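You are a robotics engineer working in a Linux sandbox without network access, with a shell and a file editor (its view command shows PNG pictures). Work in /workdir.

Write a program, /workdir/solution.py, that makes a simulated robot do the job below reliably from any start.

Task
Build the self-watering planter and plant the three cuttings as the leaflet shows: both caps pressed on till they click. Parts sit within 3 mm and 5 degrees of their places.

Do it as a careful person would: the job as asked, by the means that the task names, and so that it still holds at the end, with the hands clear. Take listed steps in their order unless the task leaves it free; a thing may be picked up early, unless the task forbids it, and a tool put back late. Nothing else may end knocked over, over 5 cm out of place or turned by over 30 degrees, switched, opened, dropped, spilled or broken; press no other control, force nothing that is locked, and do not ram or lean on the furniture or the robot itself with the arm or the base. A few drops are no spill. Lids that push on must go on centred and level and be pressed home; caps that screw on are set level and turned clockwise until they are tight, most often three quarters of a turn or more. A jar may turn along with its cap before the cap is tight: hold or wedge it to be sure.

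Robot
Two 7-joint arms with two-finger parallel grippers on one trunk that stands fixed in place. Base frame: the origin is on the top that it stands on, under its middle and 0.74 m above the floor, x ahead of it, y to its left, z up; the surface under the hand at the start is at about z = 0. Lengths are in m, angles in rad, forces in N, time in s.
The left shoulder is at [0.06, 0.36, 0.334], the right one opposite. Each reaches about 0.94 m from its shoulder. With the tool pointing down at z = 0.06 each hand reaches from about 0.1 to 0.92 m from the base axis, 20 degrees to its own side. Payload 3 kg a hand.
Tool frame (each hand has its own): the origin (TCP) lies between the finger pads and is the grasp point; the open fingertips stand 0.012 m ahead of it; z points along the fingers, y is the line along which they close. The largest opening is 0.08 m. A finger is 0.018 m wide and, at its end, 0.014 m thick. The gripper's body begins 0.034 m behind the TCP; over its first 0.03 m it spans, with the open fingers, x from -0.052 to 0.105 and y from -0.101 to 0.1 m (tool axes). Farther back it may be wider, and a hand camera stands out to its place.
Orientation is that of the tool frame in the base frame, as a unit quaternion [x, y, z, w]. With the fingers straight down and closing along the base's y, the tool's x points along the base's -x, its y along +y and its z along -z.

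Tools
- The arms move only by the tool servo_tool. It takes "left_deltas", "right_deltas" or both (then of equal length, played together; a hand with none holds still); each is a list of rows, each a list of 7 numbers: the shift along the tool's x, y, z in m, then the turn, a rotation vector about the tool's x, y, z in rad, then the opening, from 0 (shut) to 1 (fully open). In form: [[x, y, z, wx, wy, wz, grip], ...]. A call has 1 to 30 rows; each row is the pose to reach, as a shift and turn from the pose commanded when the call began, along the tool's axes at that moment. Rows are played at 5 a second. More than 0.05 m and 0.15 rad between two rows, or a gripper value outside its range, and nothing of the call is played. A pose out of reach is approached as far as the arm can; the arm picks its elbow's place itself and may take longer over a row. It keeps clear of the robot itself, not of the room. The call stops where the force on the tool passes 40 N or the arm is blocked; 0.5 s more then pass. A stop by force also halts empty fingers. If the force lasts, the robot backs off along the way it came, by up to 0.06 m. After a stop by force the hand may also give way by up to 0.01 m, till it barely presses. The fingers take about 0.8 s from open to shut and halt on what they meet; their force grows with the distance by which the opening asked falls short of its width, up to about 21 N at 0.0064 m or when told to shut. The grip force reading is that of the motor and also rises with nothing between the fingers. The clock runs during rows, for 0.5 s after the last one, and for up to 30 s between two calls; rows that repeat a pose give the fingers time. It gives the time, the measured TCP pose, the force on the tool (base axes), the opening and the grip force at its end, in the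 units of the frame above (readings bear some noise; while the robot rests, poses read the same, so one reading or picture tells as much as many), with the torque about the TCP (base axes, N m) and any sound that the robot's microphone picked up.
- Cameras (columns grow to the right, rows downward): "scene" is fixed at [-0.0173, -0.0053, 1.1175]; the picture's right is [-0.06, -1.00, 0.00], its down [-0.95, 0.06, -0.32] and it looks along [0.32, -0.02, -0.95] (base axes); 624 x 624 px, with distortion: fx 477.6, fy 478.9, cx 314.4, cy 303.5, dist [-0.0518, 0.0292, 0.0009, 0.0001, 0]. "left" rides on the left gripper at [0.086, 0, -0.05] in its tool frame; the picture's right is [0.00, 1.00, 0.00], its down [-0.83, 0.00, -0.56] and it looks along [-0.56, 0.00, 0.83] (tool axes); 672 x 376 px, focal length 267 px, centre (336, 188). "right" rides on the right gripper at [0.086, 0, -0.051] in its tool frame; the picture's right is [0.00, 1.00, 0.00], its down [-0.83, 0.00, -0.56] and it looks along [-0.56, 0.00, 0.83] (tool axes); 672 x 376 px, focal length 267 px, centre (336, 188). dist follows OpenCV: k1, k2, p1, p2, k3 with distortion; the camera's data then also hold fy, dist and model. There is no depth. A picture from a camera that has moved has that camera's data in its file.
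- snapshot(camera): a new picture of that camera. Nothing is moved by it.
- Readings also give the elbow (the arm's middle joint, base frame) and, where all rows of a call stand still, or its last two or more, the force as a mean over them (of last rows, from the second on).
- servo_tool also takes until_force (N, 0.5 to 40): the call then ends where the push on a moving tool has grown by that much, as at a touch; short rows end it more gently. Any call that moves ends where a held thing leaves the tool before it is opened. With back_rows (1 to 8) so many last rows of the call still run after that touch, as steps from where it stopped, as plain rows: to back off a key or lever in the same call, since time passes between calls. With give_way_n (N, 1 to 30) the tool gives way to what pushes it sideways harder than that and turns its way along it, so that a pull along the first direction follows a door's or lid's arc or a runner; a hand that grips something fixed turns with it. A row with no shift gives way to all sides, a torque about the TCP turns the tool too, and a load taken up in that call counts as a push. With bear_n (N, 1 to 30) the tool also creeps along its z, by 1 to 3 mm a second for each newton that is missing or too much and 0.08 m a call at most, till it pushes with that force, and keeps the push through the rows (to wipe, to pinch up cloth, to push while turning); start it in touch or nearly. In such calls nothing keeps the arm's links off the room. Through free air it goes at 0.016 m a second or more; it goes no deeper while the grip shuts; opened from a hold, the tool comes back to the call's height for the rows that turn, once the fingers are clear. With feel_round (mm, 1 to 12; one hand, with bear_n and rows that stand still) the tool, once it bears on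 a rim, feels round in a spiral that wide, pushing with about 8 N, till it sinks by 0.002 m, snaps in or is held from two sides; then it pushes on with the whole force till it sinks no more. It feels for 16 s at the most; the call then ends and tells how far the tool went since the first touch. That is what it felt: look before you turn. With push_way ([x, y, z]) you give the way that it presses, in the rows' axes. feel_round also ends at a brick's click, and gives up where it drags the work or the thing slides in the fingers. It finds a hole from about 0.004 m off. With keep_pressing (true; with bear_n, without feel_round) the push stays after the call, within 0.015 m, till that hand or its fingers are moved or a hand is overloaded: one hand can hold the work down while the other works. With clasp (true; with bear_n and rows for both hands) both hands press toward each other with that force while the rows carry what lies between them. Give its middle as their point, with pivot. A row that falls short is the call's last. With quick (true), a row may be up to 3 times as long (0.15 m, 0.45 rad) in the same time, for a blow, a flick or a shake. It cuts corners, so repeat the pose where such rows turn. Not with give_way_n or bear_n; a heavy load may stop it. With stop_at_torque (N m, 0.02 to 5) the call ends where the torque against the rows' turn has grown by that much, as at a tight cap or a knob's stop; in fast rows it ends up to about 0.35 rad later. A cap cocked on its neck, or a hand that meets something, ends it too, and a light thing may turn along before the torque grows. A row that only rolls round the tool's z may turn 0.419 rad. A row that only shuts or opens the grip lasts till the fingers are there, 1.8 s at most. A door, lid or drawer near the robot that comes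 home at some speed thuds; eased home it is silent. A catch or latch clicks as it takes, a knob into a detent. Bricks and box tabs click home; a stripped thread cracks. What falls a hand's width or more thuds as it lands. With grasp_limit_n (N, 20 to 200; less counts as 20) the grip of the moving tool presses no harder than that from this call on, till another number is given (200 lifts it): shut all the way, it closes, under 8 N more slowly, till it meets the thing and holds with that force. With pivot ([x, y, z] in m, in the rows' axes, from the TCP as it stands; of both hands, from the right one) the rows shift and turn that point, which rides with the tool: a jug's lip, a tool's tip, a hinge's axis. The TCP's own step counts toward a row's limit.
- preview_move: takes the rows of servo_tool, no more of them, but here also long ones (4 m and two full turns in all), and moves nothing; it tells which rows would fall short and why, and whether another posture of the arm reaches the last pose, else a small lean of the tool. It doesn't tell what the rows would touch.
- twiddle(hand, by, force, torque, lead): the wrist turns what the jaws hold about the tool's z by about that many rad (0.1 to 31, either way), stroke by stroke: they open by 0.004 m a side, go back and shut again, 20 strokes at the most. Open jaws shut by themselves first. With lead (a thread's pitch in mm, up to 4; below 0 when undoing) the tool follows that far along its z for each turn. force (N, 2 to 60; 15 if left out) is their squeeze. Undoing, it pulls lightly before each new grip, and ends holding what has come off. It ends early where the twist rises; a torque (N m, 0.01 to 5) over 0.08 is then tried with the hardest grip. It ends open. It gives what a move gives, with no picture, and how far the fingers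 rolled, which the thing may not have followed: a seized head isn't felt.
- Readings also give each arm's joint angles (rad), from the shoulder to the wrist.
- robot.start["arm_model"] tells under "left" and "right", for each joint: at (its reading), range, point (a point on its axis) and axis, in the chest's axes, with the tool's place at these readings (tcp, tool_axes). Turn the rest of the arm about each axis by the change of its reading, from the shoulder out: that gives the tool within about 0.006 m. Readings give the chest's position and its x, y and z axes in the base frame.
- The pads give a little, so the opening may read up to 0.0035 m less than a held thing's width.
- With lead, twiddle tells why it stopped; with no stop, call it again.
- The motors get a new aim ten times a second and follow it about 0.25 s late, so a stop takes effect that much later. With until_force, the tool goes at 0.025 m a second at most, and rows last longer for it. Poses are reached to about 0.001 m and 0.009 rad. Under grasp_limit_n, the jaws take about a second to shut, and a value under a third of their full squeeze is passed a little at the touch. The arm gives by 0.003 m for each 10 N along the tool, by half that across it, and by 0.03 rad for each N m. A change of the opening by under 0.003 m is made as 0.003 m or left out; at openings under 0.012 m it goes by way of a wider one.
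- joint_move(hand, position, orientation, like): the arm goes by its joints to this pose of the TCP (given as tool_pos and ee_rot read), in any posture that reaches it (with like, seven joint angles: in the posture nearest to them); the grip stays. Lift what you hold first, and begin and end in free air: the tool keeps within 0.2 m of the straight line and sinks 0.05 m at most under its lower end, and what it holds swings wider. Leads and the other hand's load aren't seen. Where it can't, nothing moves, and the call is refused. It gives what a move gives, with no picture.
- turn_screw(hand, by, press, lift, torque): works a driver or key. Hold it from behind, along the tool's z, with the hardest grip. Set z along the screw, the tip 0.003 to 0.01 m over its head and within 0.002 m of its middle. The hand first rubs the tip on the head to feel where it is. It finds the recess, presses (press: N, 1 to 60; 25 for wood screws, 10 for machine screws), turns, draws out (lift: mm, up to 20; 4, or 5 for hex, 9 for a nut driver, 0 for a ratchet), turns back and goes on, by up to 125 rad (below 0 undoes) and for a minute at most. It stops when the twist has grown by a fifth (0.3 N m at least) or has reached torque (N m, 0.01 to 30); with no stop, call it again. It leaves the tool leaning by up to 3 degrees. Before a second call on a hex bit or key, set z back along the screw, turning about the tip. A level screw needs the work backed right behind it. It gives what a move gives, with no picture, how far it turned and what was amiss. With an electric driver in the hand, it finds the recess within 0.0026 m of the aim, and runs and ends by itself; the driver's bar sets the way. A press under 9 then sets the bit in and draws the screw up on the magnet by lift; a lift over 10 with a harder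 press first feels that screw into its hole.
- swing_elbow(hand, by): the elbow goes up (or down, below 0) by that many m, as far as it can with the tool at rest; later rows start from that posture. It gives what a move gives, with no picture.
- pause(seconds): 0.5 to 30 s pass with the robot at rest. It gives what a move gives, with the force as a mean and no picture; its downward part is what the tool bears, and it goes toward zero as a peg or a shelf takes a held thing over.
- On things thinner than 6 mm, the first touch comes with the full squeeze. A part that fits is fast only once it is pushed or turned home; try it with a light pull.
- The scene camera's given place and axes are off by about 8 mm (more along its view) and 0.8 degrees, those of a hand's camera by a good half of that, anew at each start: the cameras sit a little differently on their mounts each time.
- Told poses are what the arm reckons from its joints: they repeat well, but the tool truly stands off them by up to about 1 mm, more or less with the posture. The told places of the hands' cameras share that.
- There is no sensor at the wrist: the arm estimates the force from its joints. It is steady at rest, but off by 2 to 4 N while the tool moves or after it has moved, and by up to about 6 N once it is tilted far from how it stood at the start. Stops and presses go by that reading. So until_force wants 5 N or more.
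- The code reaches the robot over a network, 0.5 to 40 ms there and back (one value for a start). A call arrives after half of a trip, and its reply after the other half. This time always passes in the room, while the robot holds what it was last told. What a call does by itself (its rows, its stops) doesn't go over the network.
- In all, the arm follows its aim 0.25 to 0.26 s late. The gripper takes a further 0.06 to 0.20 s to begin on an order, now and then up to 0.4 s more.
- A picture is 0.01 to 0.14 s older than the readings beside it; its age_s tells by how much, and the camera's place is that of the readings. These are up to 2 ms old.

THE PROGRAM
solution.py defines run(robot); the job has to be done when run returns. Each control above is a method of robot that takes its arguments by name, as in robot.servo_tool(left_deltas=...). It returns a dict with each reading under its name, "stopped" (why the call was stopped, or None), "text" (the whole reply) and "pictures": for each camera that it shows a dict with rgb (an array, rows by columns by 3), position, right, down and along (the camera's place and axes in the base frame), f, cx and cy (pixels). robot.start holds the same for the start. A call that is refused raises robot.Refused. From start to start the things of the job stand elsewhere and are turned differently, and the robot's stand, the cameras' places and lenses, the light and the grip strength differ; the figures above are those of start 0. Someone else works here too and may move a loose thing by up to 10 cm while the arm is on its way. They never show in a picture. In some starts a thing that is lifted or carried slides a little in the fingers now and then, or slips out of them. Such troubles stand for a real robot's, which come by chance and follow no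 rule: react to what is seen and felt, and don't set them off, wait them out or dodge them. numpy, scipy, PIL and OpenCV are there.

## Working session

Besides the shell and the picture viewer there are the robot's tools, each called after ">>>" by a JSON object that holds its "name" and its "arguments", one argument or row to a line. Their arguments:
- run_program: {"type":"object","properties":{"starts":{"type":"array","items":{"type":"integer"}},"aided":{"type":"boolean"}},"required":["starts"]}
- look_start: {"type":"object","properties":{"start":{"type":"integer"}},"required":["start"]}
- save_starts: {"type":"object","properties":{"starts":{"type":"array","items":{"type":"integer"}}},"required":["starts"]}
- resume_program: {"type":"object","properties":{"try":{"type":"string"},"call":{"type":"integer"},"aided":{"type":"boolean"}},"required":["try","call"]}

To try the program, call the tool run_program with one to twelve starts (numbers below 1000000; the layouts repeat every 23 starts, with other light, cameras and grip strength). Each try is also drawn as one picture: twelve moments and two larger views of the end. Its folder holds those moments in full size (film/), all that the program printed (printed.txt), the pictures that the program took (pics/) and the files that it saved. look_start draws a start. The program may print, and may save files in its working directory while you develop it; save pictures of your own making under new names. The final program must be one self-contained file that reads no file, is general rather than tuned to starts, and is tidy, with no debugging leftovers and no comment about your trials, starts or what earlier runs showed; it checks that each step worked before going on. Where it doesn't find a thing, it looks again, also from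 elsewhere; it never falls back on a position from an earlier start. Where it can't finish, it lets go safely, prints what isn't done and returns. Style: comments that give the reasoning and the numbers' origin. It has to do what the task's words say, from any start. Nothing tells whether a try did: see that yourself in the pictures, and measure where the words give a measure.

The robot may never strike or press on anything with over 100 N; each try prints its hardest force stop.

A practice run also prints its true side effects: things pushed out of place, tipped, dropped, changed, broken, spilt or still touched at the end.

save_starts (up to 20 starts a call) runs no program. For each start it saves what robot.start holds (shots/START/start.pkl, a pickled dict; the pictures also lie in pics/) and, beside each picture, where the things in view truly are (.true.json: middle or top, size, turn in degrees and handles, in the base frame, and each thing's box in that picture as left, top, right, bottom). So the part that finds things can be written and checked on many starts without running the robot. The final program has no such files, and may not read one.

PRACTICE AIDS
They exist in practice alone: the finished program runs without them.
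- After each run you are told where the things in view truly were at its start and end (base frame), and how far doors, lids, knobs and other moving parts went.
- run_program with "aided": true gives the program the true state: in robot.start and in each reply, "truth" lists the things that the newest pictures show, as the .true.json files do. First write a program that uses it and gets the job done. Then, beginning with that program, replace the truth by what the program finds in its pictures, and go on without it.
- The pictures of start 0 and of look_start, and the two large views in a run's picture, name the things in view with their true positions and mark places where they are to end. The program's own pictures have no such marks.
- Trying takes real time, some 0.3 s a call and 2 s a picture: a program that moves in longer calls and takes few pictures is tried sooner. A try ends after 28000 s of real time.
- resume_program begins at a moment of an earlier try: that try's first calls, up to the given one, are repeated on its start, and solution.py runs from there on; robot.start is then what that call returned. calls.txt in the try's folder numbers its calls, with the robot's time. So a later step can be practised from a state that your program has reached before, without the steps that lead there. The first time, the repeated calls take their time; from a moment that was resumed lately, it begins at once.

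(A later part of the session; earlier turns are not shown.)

```bash
cd /workdir; cat src/d_plan.py
```

```text
# ----------------------------------------------------------------------------- planning

# The least gap to other things for each box of the hand. The fingers work close to things by
# nature and are placed most exactly, so what they have to spare counts two or three times.
HAND_GAPS = np.array([1, 1, 2, 2, 4, 4, 4, 4, 4]) * MM
HAND_WEIGHTS = np.array([3, 3, 2, 2, 1, 1, 1, 1, 1])
LINK_GAP = 0.01
SELF_GAP = 0.022        # the controller falls short of poses where the robot is nearer to itself
# What the hand, the links and the robot against itself should have to spare beyond that.
LIKED_SPARE = np.array([12, 30, 20]) * MM
# How far each joint stays from the ends of its range. Near those of the wrist the controller
# swings the elbow far out, so they are given a wide berth.
LEAST_SLACK = np.array([0.1, 0.1, 0.1, 0.03, 0.2, 0.12, 0.2])
LIKED_SLACK = np.array([0.4, 0.4, 0.4, 0.2, 0.8, 0.4, 0.7])
UNFIT = 100             # added to the cost of a plan that breaks one of these limits
EASY = 3.0              # a plan that costs no more than this is not worth a detour
HOVER = 0.015           # a part is first measured this far over all that is round its place
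LATTICE_CORNER, LATTICE_STEP, LATTICE_SIZE = np.array([-110, -130, -190]) * MM, 0.002, (126, 131, 118)


def fixed_balls(arms, bracket_less=0.0):
    """Balls (x, y, z, radius) for the arms' feet and columns, the camera post and its bracket."""
    column = [[0, 0, z, radius] for z, radius in (
        (0.02, 0.078), (0.06, 0.072), (0.1, 0.066), (0.14, 0.062), (0.18, 0.06), (0.22, 0.06),
        (0.26, 0.06))] + [[x, y, 0.03, 0.06] for x in (-0.04, -0.1) for y in (-0.04, 0.04)]
    bracket = np.array([[0, 0, 0.01, 0.05], [0, 0, 0.06, 0.04]] + [
        [x, 0, 0.11, 0.03] for x in (-0.08, -0.04, 0, 0.02, 0.045)]) - [0, 0, 0, bracket_less]
    pole = [[-0.15 * (z - 0.05), 0, z, 0.03] for z in np.arange(0.15, 0.95, 0.04)]
    return np.vstack([*(np.array(column) + [*arm.base, 0] for arm in arms), bracket, pole])


def box_distance(low, high, x, y, z):
    """How far points lie outside a box; below 0 inside."""
    beyond = [np.abs(v - (a + b) / 2) - (b - a) / 2 for v, a, b in zip((x, y, z), low, high)]
    return (np.sqrt(sum(np.maximum(v, 0) ** 2 for v in beyond))
            + np.minimum(np.maximum(np.maximum(beyond[0], beyond[1]), beyond[2]), 0))


@lru_cache(maxsize=16)
def hand_lattice(opening_mm):
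    """What the hand has to spare against a point, for a lattice of points in the tool frame."""
    axes = np.ix_(*(corner + LATTICE_STEP * np.arange(size)
                    for corner, size in zip(LATTICE_CORNER, LATTICE_SIZE)))
    spare = np.full(LATTICE_SIZE, 0.03, np.float32)
    for low, high, least, weight in zip(*hand_boxes(opening_mm * MM), HAND_GAPS, HAND_WEIGHTS):
        distance = box_distance(low, high, *axes)
        np.minimum(spare, weight * (distance - least), out=spare, casting="unsafe")
    return spare


def hand_to_table(poses, opening):
    """What the hand has to spare against the table, at each tool pose. The table's height is
    known best of all, so this counts three times."""
    lows, highs = hand_boxes(opening)
    heights = (poses[:, None, 2, 3] + poses[:, 2, :3] @ (lows + highs).T / 2
               - np.abs(poses[:, 2, :3]) @ (highs - lows).T / 2)
    return 3 * ((heights - HAND_GAPS) * HAND_WEIGHTS).min(1)


def hand_to_points(poses, opening, points):
    """What the hand has to spare against the points, at each tool pose."""
    lattice, spare = hand_lattice(round(opening / MM)), np.full(len(poses), 0.03)
    to_cells = (pose_of(LATTICE_STEP / 2 - LATTICE_CORNER) @ inverse(poses) / LATTICE_STEP).astype(np.float32)
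    hearts = poses[:, :3, 3] - 0.07 * poses[:, :3, 2]       # all of the hand lies within 0.15 m
    points = points[((points > hearts.min(0) - 0.15) & (points < hearts.max(0) + 0.15)).all(1)]
    for first in range(0, len(poses) if len(points) else 0, 16):
        batch = to_cells[first:first + 16]
        cells = (batch[:, :3, :3] @ points.T.astype(np.float32) + batch[:, :3, 3:]).astype(np.int32)
        spare[first:first + 16] = lattice.take(
            np.ravel_multi_index(cells.swapaxes(0, 1), LATTICE_SIZE, mode="clip")).min(1)
    return spare


def hand_to_balls(poses, opening, balls):
    """The gap between the hand and the nearest ball, at each tool pose."""
    local = (balls[..., :3] - poses[:, None, :3, 3]) @ poses[:, :3, :3]
    k, i = np.nonzero(np.linalg.norm(local + [0, 0, 0.07], axis=2) < 0.27)
    radii = np.broadcast_to(balls[..., 3], local.shape[:2])[k, i]
    gaps = np.full(len(poses), 0.07)
    for low, high in zip(*hand_boxes(opening)):
        np.minimum.at(gaps, k, box_distance(low, high, *local[k, i].T) - radii)
    return gaps


def strain(*shares, unfit=UNFIT):
    """What it costs each plan to have only these shares of the room that it would like to spare."""
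    shares = np.column_stack(shares)
    worst = shares.min(1)
    return 2 * ((1 - shares.clip(-3, 1)) ** 2).sum(1) + (worst < 0) * (unfit - 10 * worst)


def cheapest(plans):
    return min(filter(None, plans), key=lambda plan: plan.cost, default=None)


class Place:
    """Where a thing is or is to go: its pose, how far straight up it has to be lifted from there,
    and in how many ways it may be turned about the vertical (0: any)."""

    def __init__(self, pose, lift=PICK_LIFT, turns=1):
        self.pose, self.lift, self.turns = pose, lift, turns

    def turned(self, shape, shares):
        """Its poses for these shares of a full turn."""
        shares = np.floor(shares * self.turns) / self.turns if self.turns else shares
        middle = placed(self.pose, shape.middle)
        return moved(turns_about(2, 2 * np.pi * shares) @ moved(self.pose, -middle), middle)


class Way:
    """A checked way for a hand: in along its fingers from a gate in free air, then straight down
    to the goal. gate_joints is the arm's posture at the gate."""

    def __init__(self, goal, lift, gate_joints=None):
        self.goal, self.lift, self.gate_joints = goal, lift, gate_joints
        self.above = moved(goal, lift * UP)
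        self.gate = self.above @ pose_of([0, 0, -0.05])

    def steps(self):
        """Poses along the way, from the goal outward."""
        rises = np.linspace(0, self.lift, int(self.lift / 0.035) + 2)
        return [*(moved(self.goal, rise * UP) for rise in rises), (self.above + self.gate) / 2, self.gate]


class Transfer:
    """One hand's plan for taking a thing by a grip and putting it in a place, while the other arm
    waits in the posture aside. hold is the thing's pose in the tool frame."""

    def __init__(self, thing, grip, hold, arm, aside, pick, put, place, cost):
        self.thing, self.grip, self.hold, self.arm, self.aside = thing, grip, hold, arm, aside
        self.pick, self.put, self.place, self.cost = pick, put, place, cost


class Planner:
    """Knows what stands where, and finds grips and ways that touch nothing else."""

    def __init__(self, arms):
        self.arms = arms
        self.things = []
        self.fixed = fixed_balls(arms)
        # The controller keeps no gap to the post's low bracket, so 4 mm will do there.
        self.guarded = fixed_balls(arms, SELF_GAP - 0.004)
        self.random = np.random.default_rng(0)
        # Until the table's edges are seen, the arms stay about where they start.
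        self.fence = np.array([[-0.45, -0.62], [0.73, 0.7]])
        self.table = np.array([[0, -0.4], [0.7, 0.4]])

    def other(self, arm):
        return self.arms[1 - self.arms.index(arm)]

    def all(self, shape):
        return [thing for thing in self.things if thing.shape is shape]

    def rest(self, arm, work=()):
        """The posture in which an arm waits: its hand high over its foot, above all that the
        other does. Its shoulder stands out sideways, so it faces any work near its foot."""
        near = [point[:2] - arm.base[:2] for point in work if np.linalg.norm(point[:2] - arm.base[:2]) < 0.22]
        bearing = np.clip(np.arctan2(near[0][1], near[0][0]), -1, 1) if near else 0.0
        return arm.posture(pose_of(arm.base) @ turn(z=bearing) @ tool_pose([0.3, 0, 0.72]))[0][0]

    def room(self, without=(), added=()):
        """A search tree of points on the things."""
        things = [thing for thing in self.things if thing not in without and not thing.held]
        points = np.vstack([[[0, 0, 9]], *(placed(thing.pose, thing.shape.skin) for thing in [*things, *added])])
        return cKDTree(points[points[:, 2] > 0.002], balanced_tree=False)

    def spare(self, arm, joints, opening, room, aside):
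        """For each posture, what the hand and the links have to spare against the room, and the
        robot against itself, with the other arm in the posture aside."""
        poses, balls = arm.link_balls(joints)
        other_pose, other_balls = self.other(arm).link_balls(aside)
        other_hand = placed(other_pose[0], [[0, y, -0.06] for y in (-0.06, 0, 0.06)]
                            + [[0.07, 0, -0.06], [0, 0, -0.02]])
        robot = np.vstack([self.guarded, np.c_[other_balls[0], Arm.BALLS], np.c_[other_hand, np.full(5, 0.06)]])
        links, radii = balls[:, 4:], Arm.BALLS[4:]      # from the elbow on
        to_things = room.query(links, distance_upper_bound=0.11)[0]
        to_fence = np.minimum(links[..., :2] - self.fence[0], self.fence[1] - links[..., :2]).min(2)
        link_gap = (np.minimum(np.minimum(to_things, to_fence), links[..., 2]) - radii).min(1)
        palms = poses[:, :2, 3] - 0.07 * poses[:, :2, 2]        # the hand is a ball of 0.1 m here
        link_gap = np.minimum(link_gap, np.minimum(palms - self.fence[0], self.fence[1] - palms).min(1) - 0.1)
        apart = cdist(links.reshape(-1, 3), robot[:, :3]).reshape(len(links), len(radii), -1)
        own = np.dstack([balls[:, :4], np.tile(Arm.BALLS[:4], (len(balls), 1))])
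        self_gap = np.minimum.reduce([(apart - robot[:, 3] - radii[:, None]).min((1, 2)),
                                      hand_to_balls(poses, opening, robot), hand_to_balls(poses, opening, own)])
        hand = np.minimum(hand_to_points(poses, opening, room.data), hand_to_table(poses, opening))
        return np.c_[hand, link_gap - LINK_GAP, self_gap - SELF_GAP]

    def load_gaps(self, points, room):
        """The gap between what is carried (a row of points for each pose) and all else."""
        to_robot = (cdist(points.reshape(-1, 3), self.fixed[:, :3]) - self.fixed[:, 3]).min(1)
        to_things = room.query(points, distance_upper_bound=0.04)[0]
        return np.minimum.reduce([to_robot.reshape(to_things.shape), to_things, points[..., 2]]).min(1)

    # -- grips

    def path_costs(self, arm, path, swings, opening, room, aside):
        """The costs of a batch of short paths (a list of batches of tool poses), and the postures
        at their ends."""
        joints, reached = arm.posture(path[0], swings)
        shares = np.full((len(joints), 10), np.inf)
        for poses in path:
            joints, there = arm.solve(poses, joints, rounds=4)
            reached &= there
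            shares = np.minimum(shares, np.c_[self.spare(arm, joints, opening, room, aside) / LIKED_SPARE,
                                              (arm.slack(joints) - LEAST_SLACK) / (LIKED_SLACK - LEAST_SLACK)])
        return (strain(shares) + 2 * UNFIT * ~reached + 0.4 * np.abs(swings)
                + (0.9 - joints[:, 3]).clip(0)                              # an arm stretched out
                + 0.02 * np.abs(joints[:, 6] - arm.joints[6])), joints      # a long turn of the wrist

    def poke(self, thing):
        """The Transfer-like plan for pressing on the thing's top with shut, upright fingers."""
        top = placed(thing.pose, thing.shape.height * UP)
        way = Way(np.array([tool_pose(top + FINGERTIP * UP, yaw) for yaw in np.arange(36) * 10 * DEG]), 0.01)
        plans, room = [], self.room([thing])
        for arm in self.arms:
            aside = self.rest(self.other(arm), [top])
            costs, joints = self.path_costs(arm, way.steps(), 0.0, 0.0, room, aside)
            best = Way(way.goal[costs.argmin()], way.lift, joints[costs.argmin()])
            plans += [Transfer(thing, None, None, arm, aside, best, best, None, costs.min())] * bool(costs.min() < UNFIT)
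        return cheapest(plans)

    def transfer(self, thing, place=None, start=None, without=(), added=(), enough=1.5):
        """The cheapest Transfer of the thing from start (where it is, if left out) to the place,
        or None. With no place it is only picked up. The search ends at a cost that is enough.

        Among the things the window for a hand may be only a few degrees wide, so grips are drawn
        at random and the best of them are improved by small random changes.
        """
        shape, ends = thing.shape, [start or Place(thing.pose, thing.lift), *([place] if place else [])]
        around = self.room([thing, *without], added)
        best = None
        for grip in shape.grips:
            search = GripSearch(self, thing, grip, ends, around)
            for arm in sorted(self.arms, key=lambda arm: search.reach(arm)):
                if best and best.cost < enough + grip.cost:
                    return best
                best = cheapest([best, search.best(arm, enough)])
        return best

    def free_spots(self, thing, away_from=()):
        """Roomy spots on the table, within easy reach, to set the thing down on; the best first."""
        xs, ys = (np.arange(low + 0.08, high - 0.08, 0.02) for low, high in self.table.T)
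        spots = np.array([[x, y, 0] for x in xs for y in ys])
        room = cKDTree(self.room([thing]).data[1:, :2]).query(spots[:, :2])[0] - thing.shape.radius
        reach = np.array([np.linalg.norm(spots - arm.base, axis=1) for arm in self.arms])
        usable = (room > 0.015) & (reach.min(0) > 0.2) & (spots[:, 0] > 0.15)
        for point in away_from:
            usable &= np.linalg.norm(spots[:, :2] - point[:2], axis=1) > 0.16
        merit = room.clip(0, 0.1) - 0.1 * (reach.max(0) - 0.65).clip(0) - 0.5 * (0.34 - reach.min(0)).clip(0)
        found = []
        while usable.any() and len(found) < 4:
            found.append(spots[usable][merit[usable].argmax()])
            usable &= np.linalg.norm(spots - found[-1], axis=1) > 0.12
        return found

    def stopover(self, thing, place, upright, stops=0):
        """The Transfer that sets the thing down on a free spot, upright or on its side, so that it
        goes on to the place easily; or the first of several that do. Its cost is that of the
        whole way. None if there is none."""
        for spot in self.free_spots(thing)[:3]:
            onward = self.transfer(thing, place, Place(thing.set_down(spot, upright), turns=0))
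            if onward:
                stop = Place(onward.pick.goal @ onward.hold, HOVER, thing.shape.turns if upright else 1)
                first = self.first_move(thing, stop, stops)
                if first:
                    first.cost += onward.cost + 1
                    return first
        return None

    def first_move(self, thing, place, stops=2):
        """The first Transfer of the cheapest way to the place with no more than so many stops."""
        best = self.transfer(thing, place)
        if not stops or (best and best.cost < EASY):
            return best
        alone = self.transfer(thing)
        if not alone or (best and best.cost < alone.cost + 2):
            return best
        if not thing.standing:
            best = cheapest([best, self.stopover(thing, place, False)])
        if stops > 1 and thing.shape.stands and (thing.standing or not best):
            best = cheapest([best, self.stopover(thing, place, True, int(not thing.standing))])
        return best

    def clearing_move(self, thing):
        """If a loose neighbour makes the thing hard to get at: the Transfer that takes that one
        out of the way. Otherwise None."""
        alone = self.transfer(thing, enough=1)
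        limit = alone.cost - 1 if alone else UNFIT
        if limit < 1:
            return None
        near = sorted((other for other in self.things if other is not thing and other.shape.stands
                       and not other.fitted and np.linalg.norm(other.middle - thing.middle) < 0.22),
                      key=lambda other: np.linalg.norm((other.middle - thing.middle)[:2]))
        for gone in [[other] for other in near] + [near] * (len(near) > 1):
            freed = self.transfer(thing, without=gone, enough=1)
            for other in gone if freed and freed.cost < limit else ():
                for spot in self.free_spots(other, [thing.middle]):
                    stop = Place(other.set_down(spot, other.standing), HOVER, 0)
                    move = self.transfer(other, stop)
                    if move and move.cost < limit + 1:
                        return move
        return None

    def early_move(self, thing, place, planter, gone):
        """If the thing will be hard to get at once the parts gone stand in the planter: the Transfer
        that takes it to a free spot now. Otherwise None."""
        later = self.transfer(thing, without=gone, added=planter, enough=EASY - 1)
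        if later and later.cost < EASY:
            return None
        now = self.transfer(thing, enough=1)
        if not now or (later and now.cost > later.cost - 0.5):
            return None
        return self.stopover(thing, place, thing.standing)

    def next_move(self, things, place):
        """The next Transfer toward getting one of the things into the place, or None."""
        best = None
        for thing in sorted(things, key=lambda thing: np.linalg.norm(thing.middle - place.pose[:3, 3])):
            best = cheapest([best, self.transfer(thing, place)])
            if best and best.cost < EASY / 2:
                break
        if best and best.cost < EASY:
            return best
        for thing in [best.thing] if best else things:
            move = self.clearing_move(thing) or cheapest([best, self.first_move(thing, place)])
            if move:
                return move
        return None

    # -- travel through free air

    def route(self, arm, goal, load=()):
        """Postures from where the arm is to the goal posture, with nothing in the way; or None.
        load holds points of what is carried, in the tool frame."""
        room, start, aside = self.room(), arm.joints, self.other(arm).joints
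        carried = np.vstack([[[0, side * (arm.width / 2 + 0.007), 0.008] for side in (-1, 1)], *load])

        def least_spare(joints):
            poses = arm.forward(joints)[0]
            points = carried @ poses[:, :3, :3].swapaxes(1, 2) + poses[:, None, :3, 3]
            return np.minimum(self.spare(arm, joints, arm.width, room, aside).min(1),
                              self.load_gaps(points, room) - 0.004), poses[:, :3, 3]

        def line(a, b):
            return np.linspace(a, b, int(np.abs(b - a).max() / 0.04) + 2)

        # Near the ends there may be as little to spare as there is at them; further on, 20 mm.
        end_spares, ends = least_spare(np.array([start, goal]))

        def is_free(a, b):
            spares, points = least_spare(line(a, b))
            wanted = end_spares - 0.002 + (cdist(points, ends) - 0.04).clip(0) * 0.15
            return (spares >= wanted.min(1).clip(max=0.02)).all()

        # A tree of free lines grows from each end, by tool poses that are raised, drawn toward
        # where the arm is at ease and turned a little at random, till the trees see each other.
        trees = [[[start]], [[goal]]]
        for attempt in range(300):
            grown, facing = trees[attempt % 2], trees[1 - attempt % 2]
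            path = grown[self.random.integers(len(grown))]
            if attempt:
                pose = arm.forward(path[-1])[0][0]
                outward = (pose[:3, 3] - arm.base) * [1, 1, 0]
                easing = unit(outward) * np.clip(np.linalg.norm(outward), 0.36, 0.6) - outward
                stray = self.random.normal(size=7) * min(attempt / 30, 1)
                shift = self.random.uniform(0.02, 0.2) * UP + self.random.uniform() * easing + 0.05 * stray[:3]
                joints, reached = arm.solve(moved(pose @ turn(*0.2 * stray[3:6]), shift),
                                            path[-1] + np.eye(7)[2] * 0.2 * stray[6], rounds=15)
                if not (reached[0] and (arm.slack(joints) > LEAST_SLACK / 2).all() and is_free(path[-1], joints[0])):
                    continue
                path = [*path, joints[0]]
                grown.append(path)
            for rest in [facing[0], *facing[1:][-3:]]:
                if is_free(path[-1], rest[-1]):
                    stops = (path + rest[::-1])[::1 - 2 * (attempt % 2)]
                    return np.vstack([line(a, b)[1:] for a, b in zip(stops, stops[1:])])
        return None


class GripSearch:
    """Looks for the best way to take a thing by one of its grips from one place to another.

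    A candidate is a row of numbers from 0 to 1: four for the hold (see Grip.holds), and for each
    of the two places how the thing is turned there and how far the elbow swings out.
    """

    CHANGES = np.array([0.03, 0.015, 0.2, 0.2, 0.03, 0.1, 0.03, 0.1])

    def __init__(self, planner, thing, grip, ends, around):
        self.planner, self.thing, self.grip, self.ends, self.around = planner, thing, grip, ends, around
        self.middles = [placed(end.pose, thing.shape.middle) for end in ends]
        self.skin = thing.shape.skin[::len(thing.shape.skin) // 40 + 1]
        # The hand alone rules out most candidates, whichever arm it is on. Those that the table
        # only just forbids are mended. Some chance in the choice keeps the candidates varied.
        random = planner.random
        draws = random.uniform(size=(20000, 8))
        draws[:, 5::2] = 0.5 + (draws[:, 5::2] - 0.5) * (random.uniform(size=(len(draws), 1)) < 0.4)
        draws = draws[np.argsort(self.hand_costs(draws) + random.exponential(3, len(draws)))[:1000]]
        costs = self.table_costs(draws)
        for _ in range(3):
            draws, costs = self.improved(draws, costs, self.table_costs, 4, 0.7)
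        costs = self.hand_costs(draws, thorough=True)
        self.draws = draws[np.argsort(costs + random.exponential(1, len(draws)))[:240]]

    def table_costs(self, draws):
        spares = [hand_to_table(poses, opening) for poses, opening in zip(self.goals(draws)[1], self.grip.openings)]
        return strain(np.min(spares, 0) / LIKED_SPARE[0])

    def hand_costs(self, draws, thorough=False):
        holds, goals, costs = self.goals(draws)
        for poses, opening in zip(goals, self.grip.openings):
            spares = [hand_to_table(poses, opening)]
            if thorough:
                spares += [hand_to_points(poses, opening, self.around.data), self.own_spare(holds),
                           hand_to_balls(poses, opening, self.planner.guarded) - SELF_GAP]
            costs += strain(np.min(spares, 0) / LIKED_SPARE[0], unfit=0)
        return costs

    def improved(self, draws, costs, cost_of, tries, size):
        """Each candidate, or the best of so many random changes of it if that is better."""
        random = self.planner.random
        shape = (len(draws), tries, 8)
        changed = draws[:, None] + size * self.CHANGES * random.normal(size=shape) * (random.uniform(size=shape) < 0.6)
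        changed[..., [2, 3, 5, 7]] = changed[..., [2, 3, 5, 7]].clip(0, 1)
        found = cost_of(changed.reshape(-1, 8)).reshape(-1, tries)
        best = changed[np.arange(len(draws)), found.argmin(1)]
        return np.where((found.min(1) < costs)[:, None], best, draws), np.minimum(costs, found.min(1))

    def reach(self, arm):
        """How far the places are from where this arm works best."""
        return sum(abs(np.linalg.norm(middle - arm.base) - 0.47) for middle in self.middles)

    def own_spare(self, holds):
        """What the hand has to spare against the thing itself, whose pose it knows best."""
        return 2 * hand_to_points(inverse(holds), self.grip.openings[0], self.thing.shape.skin)

    def goals(self, draws):
        """The holds, the tool's poses at the places, and what the holds cost."""
        holds, costs = self.grip.holds(*draws[:, :4].T)
        goals = [end.turned(self.thing.shape, draws[:, 4 + 2 * k]) @ inverse(holds)
                 for k, end in enumerate(self.ends)]
        # Upright fingers grip most surely.
        return holds, goals, costs + sum(0.35 * np.arccos(np.clip(-poses[:, 2, 2], -1, 1)) ** 2 for poses in goals)

    def judge(self, arm, aside, draws):
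        holds, goals, costs = self.goals(draws)
        costs += strain(self.own_spare(holds) / LIKED_SPARE[0])
        ways = [Way(poses, end.lift) for poses, end in zip(goals, self.ends)]
        for k, (way, opening) in enumerate(zip(ways, self.grip.openings)):
            swings = 2.4 * (draws[:, 5 + 2 * k] - 0.5)
            more, way.gate_joints = self.planner.path_costs(arm, way.steps(), swings, opening, self.around, aside)
            # The empty hand passes the thing itself on its way in or out.
            passing = [inverse(way.goal @ holds) @ moved(way.goal, rise * UP) for rise in (0.012, 0.024, 0.04)]
            spare = hand_to_points(np.vstack(passing), opening, self.thing.shape.skin).reshape(3, -1).min(0)
            costs = costs + more + strain(spare / 0.002)
            poses = way.gate @ holds
            points = self.skin @ poses[:, :3, :3].swapaxes(1, 2) + poses[:, None, :3, 3]
            costs = costs + strain((self.planner.load_gaps(points, self.around) - 0.006) / 0.015)
        return holds, ways, costs

    def best(self, arm, enough):
        """The cheapest Transfer by this arm, or None."""
        if max(np.linalg.norm(middle - arm.base) for middle in self.middles) > 0.95:
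            return None
        draws = self.draws
        aside = self.planner.rest(self.planner.other(arm), self.middles)
        costs = self.judge(arm, aside, draws)[2]
        for generation in range(12):
            keep = np.argsort(costs)[:max(12 - generation, 4)]
            draws, costs = draws[keep], costs[keep]
            hopeless = costs[0] > UNFIT and costs[0] % UNFIT > 100 / (1 + generation)
            if (generation > 1 and costs[0] < enough) or (generation > 3 and hopeless):
                break
            draws, costs = self.improved(draws, costs, lambda rows: self.judge(arm, aside, rows)[2],
                                         12, 0.85 ** generation)
        if costs.min() >= UNFIT:
            return None
        holds, ways, _ = self.judge(arm, aside, draws[[costs.argmin()]])
        ways = [Way(way.goal[0], way.lift, way.gate_joints[0]) for way in ways]
        return Transfer(self.thing, self.grip, holds[0], arm, aside, ways[0], ways[-1], self.ends[-1], costs.min())
```

```bash
cd /workdir; cat src/e_view.py src/f_find.py
```

```text
# ----------------------------------------------------------------------------- pictures

# A colour's tones are the logarithms of its brightness, of red over green and of blue over green.
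# Light and shade change only the first. DARK is added to each level to calm the grain in shadows.
TONES, DARK = np.array([[1 / 3, 1, 0], [1 / 3, -1, -1], [1 / 3, 0, 1]], np.float32), 12
TABLE_RGB = np.array([62, 78, 73])      # each camera's gains are set so that the table reads this
# The things' tones as measured in such pictures, and then how far each of the three spreads.
COLOURS = {
    "table": (4.4, -0.2, -0.06, 0.35, 0.03, 0.025), "room": (4.8, -0.03, 0.02, 0.6, 0.04, 0.06),
    "grey": (4.3, -0.03, -0.01, 0.3, 0.025, 0.025), "white": (5.35, -0.02, -0.01, 0.15, 0.025, 0.025),
    "print": (5.0, -0.01, -0.03, 0.4, 0.035, 0.035), "wood": (4.7, 0.15, -0.29, 0.3, 0.025, 0.035),
    "cane": (4.4, 0.18, -0.48, 0.25, 0.04, 0.055), "cream": (4.65, 0.035, -0.155, 0.35, 0.035, 0.025),
    "clear": (4.9, -0.1, -0.01, 0.18, 0.025, 0.02), "blue": (4.3, -0.41, 0.39, 0.55, 0.13, 0.09),
    "clay": (3.9, 0.59, -0.23, 0.5, 0.12, 0.07), "red": (4.1, 0.95, -0.2, 0.35, 0.13, 0.1),
    "green": (3.8, -0.66, -0.43, 0.35, 0.1, 0.08), "leaf": (3.9, -0.35, -0.48, 0.3, 0.09, 0.12),
    "brown": (3.7, 0.09, -0.12, 0.25, 0.06, 0.06)}


def edge_strength(slopes, brighter):
    """How clear edges are, from rows of the colours' slopes across them (see circle_mark)."""
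    return np.where(brighter[:, None] == 0, np.linalg.norm(slopes, axis=2),
                    (-brighter[:, None] * slopes.sum(2) / np.sqrt(3)).clip(0))


class View:
    """A picture of a hand's camera, with where it was taken and what of the robot is in it."""

    def __init__(self, arm, picture, balls, held=None):
        self.arm, self.balls = arm, balls
        self.rgb = picture["rgb"]
        self.told = camera_pose(picture)
        self.focal = picture["f"]
        self.centre = np.array([picture["cx"], picture["cy"]]) - 0.5    # pixels count from 0
        self.tool = self.told @ inverse(arm.mount)      # has one more digit than the tool's reading
        self.width = arm.width
        self.held = held and Thing(held.shape, self.tool @ arm.hold)

    @property
    def pose(self):
        return self.told @ self.arm.camera_error

    def local(self, points):
        pose = self.pose
        return (points - pose[:3, 3]) @ pose[:3, :3]

    def pixels(self, points):
        local = self.local(points)
        return self.focal * local[..., :2] / np.maximum(local[..., 2:], 0.001) + self.centre

    def points(self, pixels, depths):
        """The points that lie behind these pixels, this far along the camera's axis."""
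        flat = np.c_[(pixels - self.centre) / self.focal, np.ones(len(pixels))]
        return placed(self.pose, flat * np.reshape(depths, (-1, 1)))

    def sample(self, image, pixels):
        pixels = pixels.astype(np.float32)
        return cv2.remap(image, pixels[..., 0], pixels[..., 1], cv2.INTER_LINEAR,
                         borderMode=cv2.BORDER_REPLICATE)

    def to_robot(self, points):
        """At which share of the way to each point the line of sight meets the fingers or links."""
        eye = self.pose[:3, 3]
        lows, highs = (corners[:4, None] for corners in hand_boxes(self.width))
        start = placed(inverse(self.tool), eye)
        rays = placed(inverse(self.tool), points) - start + 1e-9
        meets = np.stack([(lows - 0.001 - start) / rays, (highs + 0.001 - start) / rays])
        enter, leave = meets.min(0).max(2), meets.max(0).min(2)
        shares = np.where(enter < leave, enter / 1.1, np.inf).min(0)        # with their shadows
        middles = self.balls[:, :3] - eye
        nearest = unit(points - eye) @ middles.T
        inside = nearest ** 2 - (np.sum(middles * middles, 1) - self.balls[:, 3] ** 2)
        k, ball = np.nonzero((inside > 0) & (nearest > 0))
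        reach = nearest[k, ball] - np.sqrt(inside[k, ball])
        np.minimum.at(shares, k, reach / np.linalg.norm(points[k] - eye, axis=1))
        return shares

    def to_things(self, points, things):
        """At which share of the way to each point the line of sight first meets one of the things,
        and that thing's colour there."""
        shares, colours = np.full(len(points), np.inf), np.full(len(points), None)
        eye = self.pose[:3, 3]
        ways = unit(points - eye)
        for thing in things:
            back = inverse(thing.pose)
            for piece in thing.shape.pieces:
                toward = placed(thing.pose, piece.middle) - eye
                near = np.flatnonzero(toward @ toward - (ways @ toward) ** 2 < piece.extent ** 2)
                if len(near):
                    enter, leave = piece.span(placed(back, eye), placed(back, points[near]))
                    met = (enter < leave) & (enter < shares[near]) & (leave > 0)
                    shares[near[met]] = enter[met]
                    colours[near[met]] = piece.colour or thing.shape.colour
        return shares, colours

    def behind_things(self, points, things, reach=0.995):
        return self.to_things(points, things)[0] < reach

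    @cached_property
    def tones(self):
        return np.log(cv2.GaussianBlur(self.rgb * self.arm.gains, (0, 0), 0.7) + DARK) @ TONES

    def likeness(self, colour):
        """How well each pixel fits the colour, from 0 to 1; 0.5 at three spreads off."""
        means, spreads = np.array(COLOURS[colour]).reshape(2, 3)
        off = cv2.transform(self.tones, np.c_[np.diag(1 / spreads), -means / spreads])
        return 1 / (1 + np.square(cv2.transform(off * off, np.full((1, 3), 1 / 9))))

    def backdrop(self, things, table):
        """What the picture would show if there were only these things on the table: the depth at
        each pixel, how well the pixel fits a colour that would be there or just beside it, and
        whether two colours meet there."""
        height, width = self.rgb.shape[:2]
        rows, columns = np.mgrid[1.5:height:4, 1.5:width:4]
        eye = self.pose[:3, 3]
        ends = self.points(np.c_[columns.ravel(), rows.ravel()], 1.0)
        floor = eye[2] / np.maximum(eye[2] - ends[:, 2], 0.01)
        spots = (eye + floor[:, None] * (ends - eye))[:, :2]
        depths, colours = self.to_things(ends, things + [self.held] * bool(self.held))
        colours[depths == np.inf] = "room"
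        colours[(depths == np.inf) & ((spots > table[0]) & (spots < table[1])).all(1)] = "table"
        robot = self.to_robot(ends)
        colours[robot < np.minimum(depths, floor)] = "room"

        def enlarged(values, widen=1):
            image = cv2.dilate(values.reshape(rows.shape).astype(np.float32), np.ones((widen, widen)))
            return cv2.resize(image, (width, height), interpolation=cv2.INTER_NEAREST)

        areas = {colour: enlarged(colours == colour, 3) for colour in set(colours)}
        fits = np.max([self.likeness(colour) * area for colour, area in areas.items()], 0)
        return enlarged(np.minimum.reduce([depths, floor, robot])), fits, sum(areas.values()) > 1

    def sees(self, points, things=()):
        pixels = self.pixels(points)
        seen = ((self.local(points)[:, 2] > 0.03) & (pixels > 3).all(1)
                & (pixels < np.array(self.rgb.shape[1::-1]) - 4).all(1))
        seen[seen] = self.to_robot(points[seen]) > 1
        seen[seen] = ~self.behind_things(points[seen], things)
        return seen

    def edges_of(self, thing, others):
        """Where the picture should show edges of the thing: points on it, the edges' outward
        directions in the picture, and which side is the brighter (see circle_mark)."""
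        shape, found = thing.shape, []
        if self.local(thing.middle)[2] < 0.03:
            return np.zeros((0, 3)), np.zeros((0, 2)), np.zeros(0)
        for piece in shape.outlined:
            corners = placed(thing.pose, piece.corners)
            pixels = self.pixels(corners)
            loop = cv2.convexHull(pixels.astype(np.float32), returnPoints=False)[:, 0]
            loop = np.r_[loop, loop[0]]
            sides = np.diff(pixels[loop], axis=0)
            marks = np.r_[0, np.cumsum(np.linalg.norm(sides, axis=1))]
            places = np.interp(np.arange(0.5, marks[-1], max(2.0, marks[-1] / 160)),
                               marks, np.arange(len(loop)))
            k, share = places.astype(int), (places % 1)[:, None]
            points = corners[loop[k]] * (1 - share) + corners[loop[k + 1]] * share
            normals = unit(sides[k, ::-1] * [1, -1])
            # An outline that lies over another piece of the same thing shows no sure edge.
            beside = self.points(self.pixels(points) + 1.5 * normals, self.local(points)[:, 2])
            free = ~self.behind_things(beside, [thing], reach=np.inf)
            found.append((points[free], normals[free], np.zeros(free.sum())))
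        if shape.marks and (self.pose[:3, 3] - thing.middle) @ thing.pose[:3, 2] > 0:
            points = placed(thing.pose, shape.marks[0])
            outward = shape.marks[1] @ thing.pose[:3, :3].T
            along = self.pixels(points + 1e-4 * np.cross(thing.pose[:3, 2], outward)) - self.pixels(points)
            free = ~self.behind_things(points + 0.001 * thing.pose[:3, 2], [thing])
            found.append((points[free], unit(along[free, ::-1] * [-1, 1]), shape.marks[2][free]))
        if not found:
            return np.zeros((0, 3)), np.zeros((0, 2)), np.zeros(0)
        points, normals, brighter = (np.concatenate(column) for column in zip(*found))
        seen = self.sees(points, others)
        return points[seen], normals[seen], brighter[seen]

    @cached_property
    def slopes(self):
        """How each colour changes per pixel, to the right and downward."""
        image = cv2.GaussianBlur(self.rgb.astype(np.float32), (0, 0), 0.8)
        return [cv2.Sobel(image, -1, dx, 1 - dx, scale=1 / 8) for dx in (1, 0)]

    def best_shift(self, pixels, normals, brighter, reach):
        """The shift within reach (px) that lays most of these edges on edges of the picture."""
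        shifts = np.mgrid[-reach:reach + 1, -reach:reach + 1].reshape(2, -1).T
        some = slice(None, None, len(pixels) // 150 + 1)
        slopes = sum(self.sample(image, pixels[some, None] + shifts) * normals[some, k, None, None]
                     for k, image in enumerate(self.slopes))
        shown = np.tanh(edge_strength(slopes, brighter[some]) / 12).mean(0)
        return shifts[np.argmax(shown * (1 - 0.15 * np.sum(shifts ** 2, 1) / reach ** 2))]

    def nearest_edges(self, pixels, normals, brighter, reach):
        """How far out along the normals the clearest edge within reach (px) lies, and whether
        there is one."""
        steps = np.arange(-reach - 2, reach + 2.01, 0.5)
        line = pixels[:, None] + steps[:, None] * normals[:, None]
        aside = (normals[:, ::-1] * [1, -1])[:, None]
        image = self.rgb.astype(np.float32)
        colours = np.mean([self.sample(image, line + k * aside) for k in (-0.7, 0, 0.7)], 0)
        slopes = 2 * gaussian_filter1d(colours, 1.4, axis=1, order=1)       # per pixel
        strength = edge_strength(slopes, brighter)
        peaks = ((strength >= np.roll(strength, 1, 1)) & (strength >= np.roll(strength, -1, 1))
                 & (np.abs(steps) <= reach))
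        best = np.argmax(strength * peaks * np.exp(-0.5 * (steps / reach) ** 2), 1)
        best, row = best.clip(1, len(steps) - 2), np.arange(len(pixels))
        before, top, after = (strength[row, best + k] for k in (-1, 0, 1))
        offsets = steps[best] + 0.25 * (before - after) / np.minimum(before - 2 * top + after, -1e-6)
        return offsets, peaks[row, best] & (top > 3)        # grain stays under 3 levels a pixel


def align(thing, views, others, spread, reach=0.006, frame=None, calibrate=None):
    """Moves the thing till its edges lie on those in the views. Returns the share of them that
    is found there and their number.

    spread says how far it may have shifted along, and turned about, the axes of frame (the
    base's, at the thing's middle, if left out); 0 holds it. reach is how far off it may be at
    first. With calibrate, an arm, that arm's camera error is solved for as well.
    """
    frame = pose_of(thing.middle) if frame is None else frame
    # The unknowns: the thing's shift and turn, the camera's, and how far blur widens outlines.
    spread = np.r_[spread, np.repeat([0.006, 0.01], 3) * (calibrate is not None), 0.3]
    total, support = np.zeros(13), np.zeros(0, bool)
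    for first, share in zip([True] + [False] * 5, (1, 0.7, 0.5, 0.3, 0, 0)):
        slopes, errors, scales, found = [], [], [], []
        for view in views:
            hiding = others + ([view.held] if view.held and not thing.held else [])
            points, normals, brighter = view.edges_of(thing, hiding)
            if not len(points):
                continue
            local = view.local(points)
            pixel_reach = round(np.clip(share * reach * view.focal / np.median(local[:, 2]), 2, 14))
            pixels, shift = view.pixels(points), np.zeros(2)
            if first:
                shift = view.best_shift(pixels, normals, brighter, pixel_reach)
                pixel_reach = max(pixel_reach // 2, 2)
            offsets, good = view.nearest_edges(pixels + shift, normals, brighter, pixel_reach)
            # How a point's picture moves along its normal as the point moves.
            pull = view.focal / local[:, 2:] * np.c_[
                normals, -np.sum(normals * local[:, :2], 1) / local[:, 2]]
            framed = pull @ view.pose[:3, :3].T @ frame[:3, :3]
            slopes.append(np.c_[
                framed, np.cross(placed(inverse(frame), points), framed),
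                -np.c_[pull, np.cross(local, pull)] * (view.arm is calibrate), brighter == 0])
            errors.append(offsets + normals @ shift - total[12] * (brighter == 0))
            scales.append(np.full(len(points), pixel_reach / 5 + np.linalg.norm(shift) / 3))
            found.append(good)
        if not slopes:
            return 0.0, 0
        slopes, errors, scales, found = map(np.concatenate, (slopes, errors, scales, found))
        slopes, step = slopes * spread, np.zeros(13)
        for _ in range(6):
            # Cauchy weights. Neighbouring points err alike, so each counts as if 1.5 px off.
            weights = found / (1 + ((errors - slopes @ step) / scales) ** 2) / 1.5 ** 2
            step = np.linalg.solve(slopes.T * weights @ slopes + np.eye(13),
                                   slopes.T * weights @ errors - total / np.maximum(spread, 1e-9))
        support = found & (np.abs(errors - slopes @ step) < 1)
        step *= spread
        total += step
        thing.pose = frame @ moved(turn(*step[3:6]), step[:3]) @ inverse(frame) @ thing.pose
        if calibrate is not None:
            calibrate.camera_error = calibrate.camera_error @ moved(turn(*step[9:12]), step[6:9])
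    return support.mean(), len(support)


# ----------------------------------------------------------------------------- finding things

def set_gains(arm, views):
    """Sets the camera's gains by the table, whose dull green fills most of the views."""
    pixels = np.vstack([cv2.blur(view.rgb, (4, 4))[::4, ::4].reshape(-1, 3) for view in views])
    tones = np.log(pixels + float(DARK)) @ TONES
    table = (np.abs(tones - COLOURS["table"][:3]) < [1, 0.09, 0.12]).all(1)
    if table.mean() > 0.05:
        arm.gains = (TABLE_RGB / np.median(pixels[table], 0)).astype(np.float32)


class Evidence:
    """What the views say of a colour at each point of a lattice over an area of the table: up to
    1 for each view that shows it there, down to -1 for each that shows just what the map has behind
    that point. Views in which the map's things or the robot hide the point have no say."""

    STEP = np.array([3, 3, 6]) * MM

    def __init__(self, views, colour, things, table, area, height=0.2):
        self.corner = np.r_[area[0], 0.003]
        size = np.ceil((np.r_[area[1], height] - self.corner) / self.STEP).astype(int)
        self.votes, self.voters = np.zeros((2, *size[::-1]), np.float32)
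        xs, ys = np.arange(size[0], dtype=np.float32), np.arange(size[1], dtype=np.float32)[:, None]
        for view in views:
            depths, backdrop, borders = view.backdrop(things, table)
            say = view.likeness(colour) - backdrop * (colour != "table")
            say[borders & (say > 0)] *= 0.5     # where two colours blur, they may pass for a third
            layers = np.dstack([say, depths + 0.002])
            lens = np.array([[view.focal, 0, view.centre[0]], [0, view.focal, view.centre[1]], [0, 0, 1]])
            to_pixels = lens @ (inverse(view.pose) @ pose_of(self.corner, np.diag(self.STEP)))[:3]
            for level in range(size[2]):
                warp = np.c_[to_pixels[:, :2], to_pixels[:, 2:] @ [level, 1]].astype(np.float32)
                said, limit = cv2.split(cv2.warpPerspective(
                    layers, warp, tuple(size[:2]), flags=cv2.WARP_INVERSE_MAP | cv2.INTER_NEAREST))
                depth = warp[2, 0] * xs + (warp[2, 1] * ys + warp[2, 2])
                seen = (depth > 0.03) & (depth < limit)
                self.votes[level] += said * seen
                self.voters[level] += seen

    def at(self, poses, points):
        """The votes and the voters at a thing's points, in a row for each of its poses. Outside
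        the lattice all speaks against it."""
        points = points @ poses[:, :3, :3].swapaxes(1, 2) + poses[:, None, :3, 3]
        cells = np.moveaxis((points - self.corner) / self.STEP, -1, 0)[::-1]
        cells[0] = cells[0].clip(0)
        return map_coordinates(self.votes, cells, order=1, cval=-1), map_coordinates(self.voters, cells, order=1, cval=2)

    def merits(self, poses, probes, halo=()):
        """For each pose the mean say at the probes, less what speaks for the colour in the halo.
        What few views see counts for less."""
        votes, voters = self.at(poses, probes)
        merits = votes.mean(1) / (voters.mean(1) + 0.7)
        if len(halo):
            votes, voters = self.at(poses, halo)
            merits -= (votes.clip(0) / (voters + 0.7)).mean(1)
        return merits

    def best_points(self, count, random):
        """Points drawn from those with the best say."""
        say = self.votes / (self.voters + 1.5)
        cells = np.argwhere(say >= say.max() - 0.4 * abs(say.max()))
        return self.corner + cells[random.integers(len(cells), size=count), ::-1] * self.STEP


def table_edges(views):
    """The corners of the table (least and greatest x and y), as far as the views show it."""
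    area = np.array([[-0.1, -1.2], [1.2, 1.2]])
    evidence = Evidence(views, "table", [], area, area, 0.004)
    green = (evidence.votes[0] > 0.4 * np.maximum(evidence.voters[0], 1)).astype(np.uint8)
    cells = np.argwhere(cv2.morphologyEx(green, cv2.MORPH_OPEN, np.ones((15, 15))))[:, ::-1]
    if not len(cells):
        raise Trouble("the table is not to be seen")
    return area[0] + np.array([cells.min(0), cells.max(0)]) * Evidence.STEP[:2]


def search(shape, evidence, random, count=6000):
    """The poses of the shape that the evidence bears out best, and how well each.

    A candidate is the x and y of its middle, its height over the table, and its heading, tilt
    and spin. Heights and tilts below 0 count as 0: most things stand upright on the table, so any
    other pose has to be borne out a little better. What is not picked up is always upright, and
    the leaflet faces the robot.
    """
    def poses_of(draws):
        lift, tilt = draws[:, [2, 4]].clip(0, [0.2, 0.3 if shape is DECK else np.pi]).T * bool(shape.grips)
        heading = 0.7 * np.sin(draws[:, 3]) - np.pi / 2 if shape is LEAFLET else draws[:, 3]
        poses = turns_about(2, heading) @ turns_about(1, tilt) @ turns_about(2, draws[:, 5] * (tilt > 0))
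        lowest = (poses[:, 2, :3] @ shape.corners.T).min(1)
        return moved(poses, np.c_[draws[:, :2] - poses[:, :2, :3] @ shape.middle, lift - lowest])

    def merits(draws):
        return evidence.merits(poses_of(draws), shape.probes, shape.halo) - 0.04 * (draws[:, [2, 4]] > 0).sum(1)

    # Each first candidate has one of its probes on a point with a good say.
    draws = np.c_[np.zeros((count, 3)), random.uniform(-np.pi, np.pi, (count, 3))]
    draws[::4, 4] = np.pi / 2
    draws[:, 4] *= bool(shape.grips) and shape is not DECK
    poses = poses_of(draws)
    probes = shape.probes[random.integers(len(shape.probes), size=count), :, None]
    draws[:, :3] = evidence.best_points(count, random) - (poses[:, :3, :3] @ probes)[..., 0] - poses[:, :3, 3]
    draws[random.uniform(size=count) < 0.6, 2] = -0.01
    merit = merits(draws)
    changes = np.r_[np.full(3, 0.002 + 0.1 * shape.extent), 0.3, 0.2, 0.3]
    for generation in range(12):
        # Of those at about the same spot, the best few of each tilt stay, so that rivals live on.
        keep, crowd = [], max(4 - generation // 2, 1)
        for k in np.argsort(-merit):
            alike = ((np.linalg.norm(draws[keep, :2] - draws[k, :2], axis=1) < shape.extent)
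                     & (np.abs(draws[keep, 4].clip(0) - max(draws[k, 4], 0)) < 0.5))
            keep += [k] * bool(alike.sum() < crowd)
            if len(keep) >= 8 * crowd:
                break
        changed = draws[keep, None] + 0.8 ** generation * changes * random.normal(size=(len(keep), 50, 6))
        changed[:, 0] = draws[keep]
        changed[draws[keep, 4] <= 0, :, 4] = 0
        found = merits(changed.reshape(-1, 6)).reshape(len(keep), -1)
        draws, merit = changed[np.arange(len(keep)), found.argmax(1)], found.max(1)
    best = [k for k in np.argsort(-merit)[:5] if merit[k] > max(merit.max() - 0.15, 0.12)]
    return zip(poses_of(draws)[best], merit[best])


def settle(thing, views, others):
    """Fits a thing that is roughly found to its edges. Returns the share of them that is there."""
    free = bool(thing.shape.grips)
    for reach in (0.01, 0.005) if thing.shape.large else (0.005,):
        spin = reach / max(thing.shape.extent, 0.02)
        align(thing, views, others, np.r_[reach, reach, free * np.array([0.003, 0.05, 0.05]), spin], reach)
    # What is nearly upright, or nearly on the table, is taken to be so.
    if tilt_of(thing.pose) < 0.15:
        thing.pose = moved(thing.set_down(thing.middle * [1, 1, 0], True), thing.bottom * UP)
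    on_table = thing.bottom < 0.0025
    thing.pose = moved(thing.pose, -thing.bottom * on_table * UP)
    spread = [0.002, 0.002, 0.002 * (not on_table), 0, 0, 0.05 * (thing.shape.turns or not thing.standing)]
    return align(thing, views, others, spread, 0.003)[0]


def twins_of(shape, pose):
    """The poses that colour alone does not tell from this one."""
    twists = (turns_about(2, np.arange(4) * np.pi / 2) if shape is BOARD else
              turns_about(2, [0, np.pi]) if shape in (TROUGH, DECK) else
              turns_about(0, [0] if shape in (LEAFLET, ARCH, CUTTING) else [0, np.pi]))
    return pose @ moved(twists, shape.middle) @ pose_of(-shape.middle)


def spin_by_leaves(cutting, views, others, table):
    leaves = Evidence(views, "leaf", others, table, cutting.middle[:2] + [[-0.08], [0.08]])
    blades = np.vstack([piece.skin for piece in CUTTING.pieces if piece.colour == "leaf"])
    spun = cutting.pose @ turns_about(2, np.arange(90) * 4 * DEG)
    cutting.pose = spun[leaves.merits(spun, blades).argmax()]


def calibrate(trough, views):
    """Measures the trough, and how far each camera stands off its told place, in views of the
    trough from several sides. Which way round it stands shows only now."""
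    arms, trials = list({view.arm: None for view in views}), []
    for pose in twins_of(TROUGH, trough.pose):
        trough.pose, supports = pose, []
        for arm in arms:
            arm.camera_error = np.eye(4)
        for shift, reach, both in ((0.006, 0.016, False), (0.003, 0.008, False), (0.002, 0.003, True)):
            supports = [align(trough, [view for view in views if both or view.arm is arm], [],
                              [shift, shift, 0, 0, 0, 0.02], reach, calibrate=arm)[0] for arm in arms]
        trials.append((min(supports), trough.pose, [arm.camera_error for arm in arms]))
    support, trough.pose, errors = max(trials, key=lambda trial: trial[0])
    for arm, error in zip(arms, errors):
        arm.camera_error = error
    return support


def find(shape, views, things, table, area, random):
    """A thing of this shape that the views show in the area and that is not among the things on
    the map; or None. Both its colour and its edges have to be there."""
    evidence = Evidence(views, shape.colour, things, table, area, 0.03 if shape is LEAFLET else max(shape.height + 0.02, 0.15))
    best, best_merit = None, 0.8
    find.log = []  # DEV
    for pose, merit in search(shape, evidence, random):
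        for twin in twins_of(shape, pose):
            thing = Thing(shape, twin)
            if shape is CUTTING:
                spin_by_leaves(thing, views, things, table)
            # A thing is rather upright than on its side, and rather so than upside down.
            whole = 2 * merit + settle(thing, views, things) + 0.05 * thing.pose[2, 2]
            find.log.append((whole, merit, *thing.middle / MM, tilt_of(thing.pose) / DEG))  # DEV
            if whole > best_merit:
                best, best_merit = thing, whole
    return best
```

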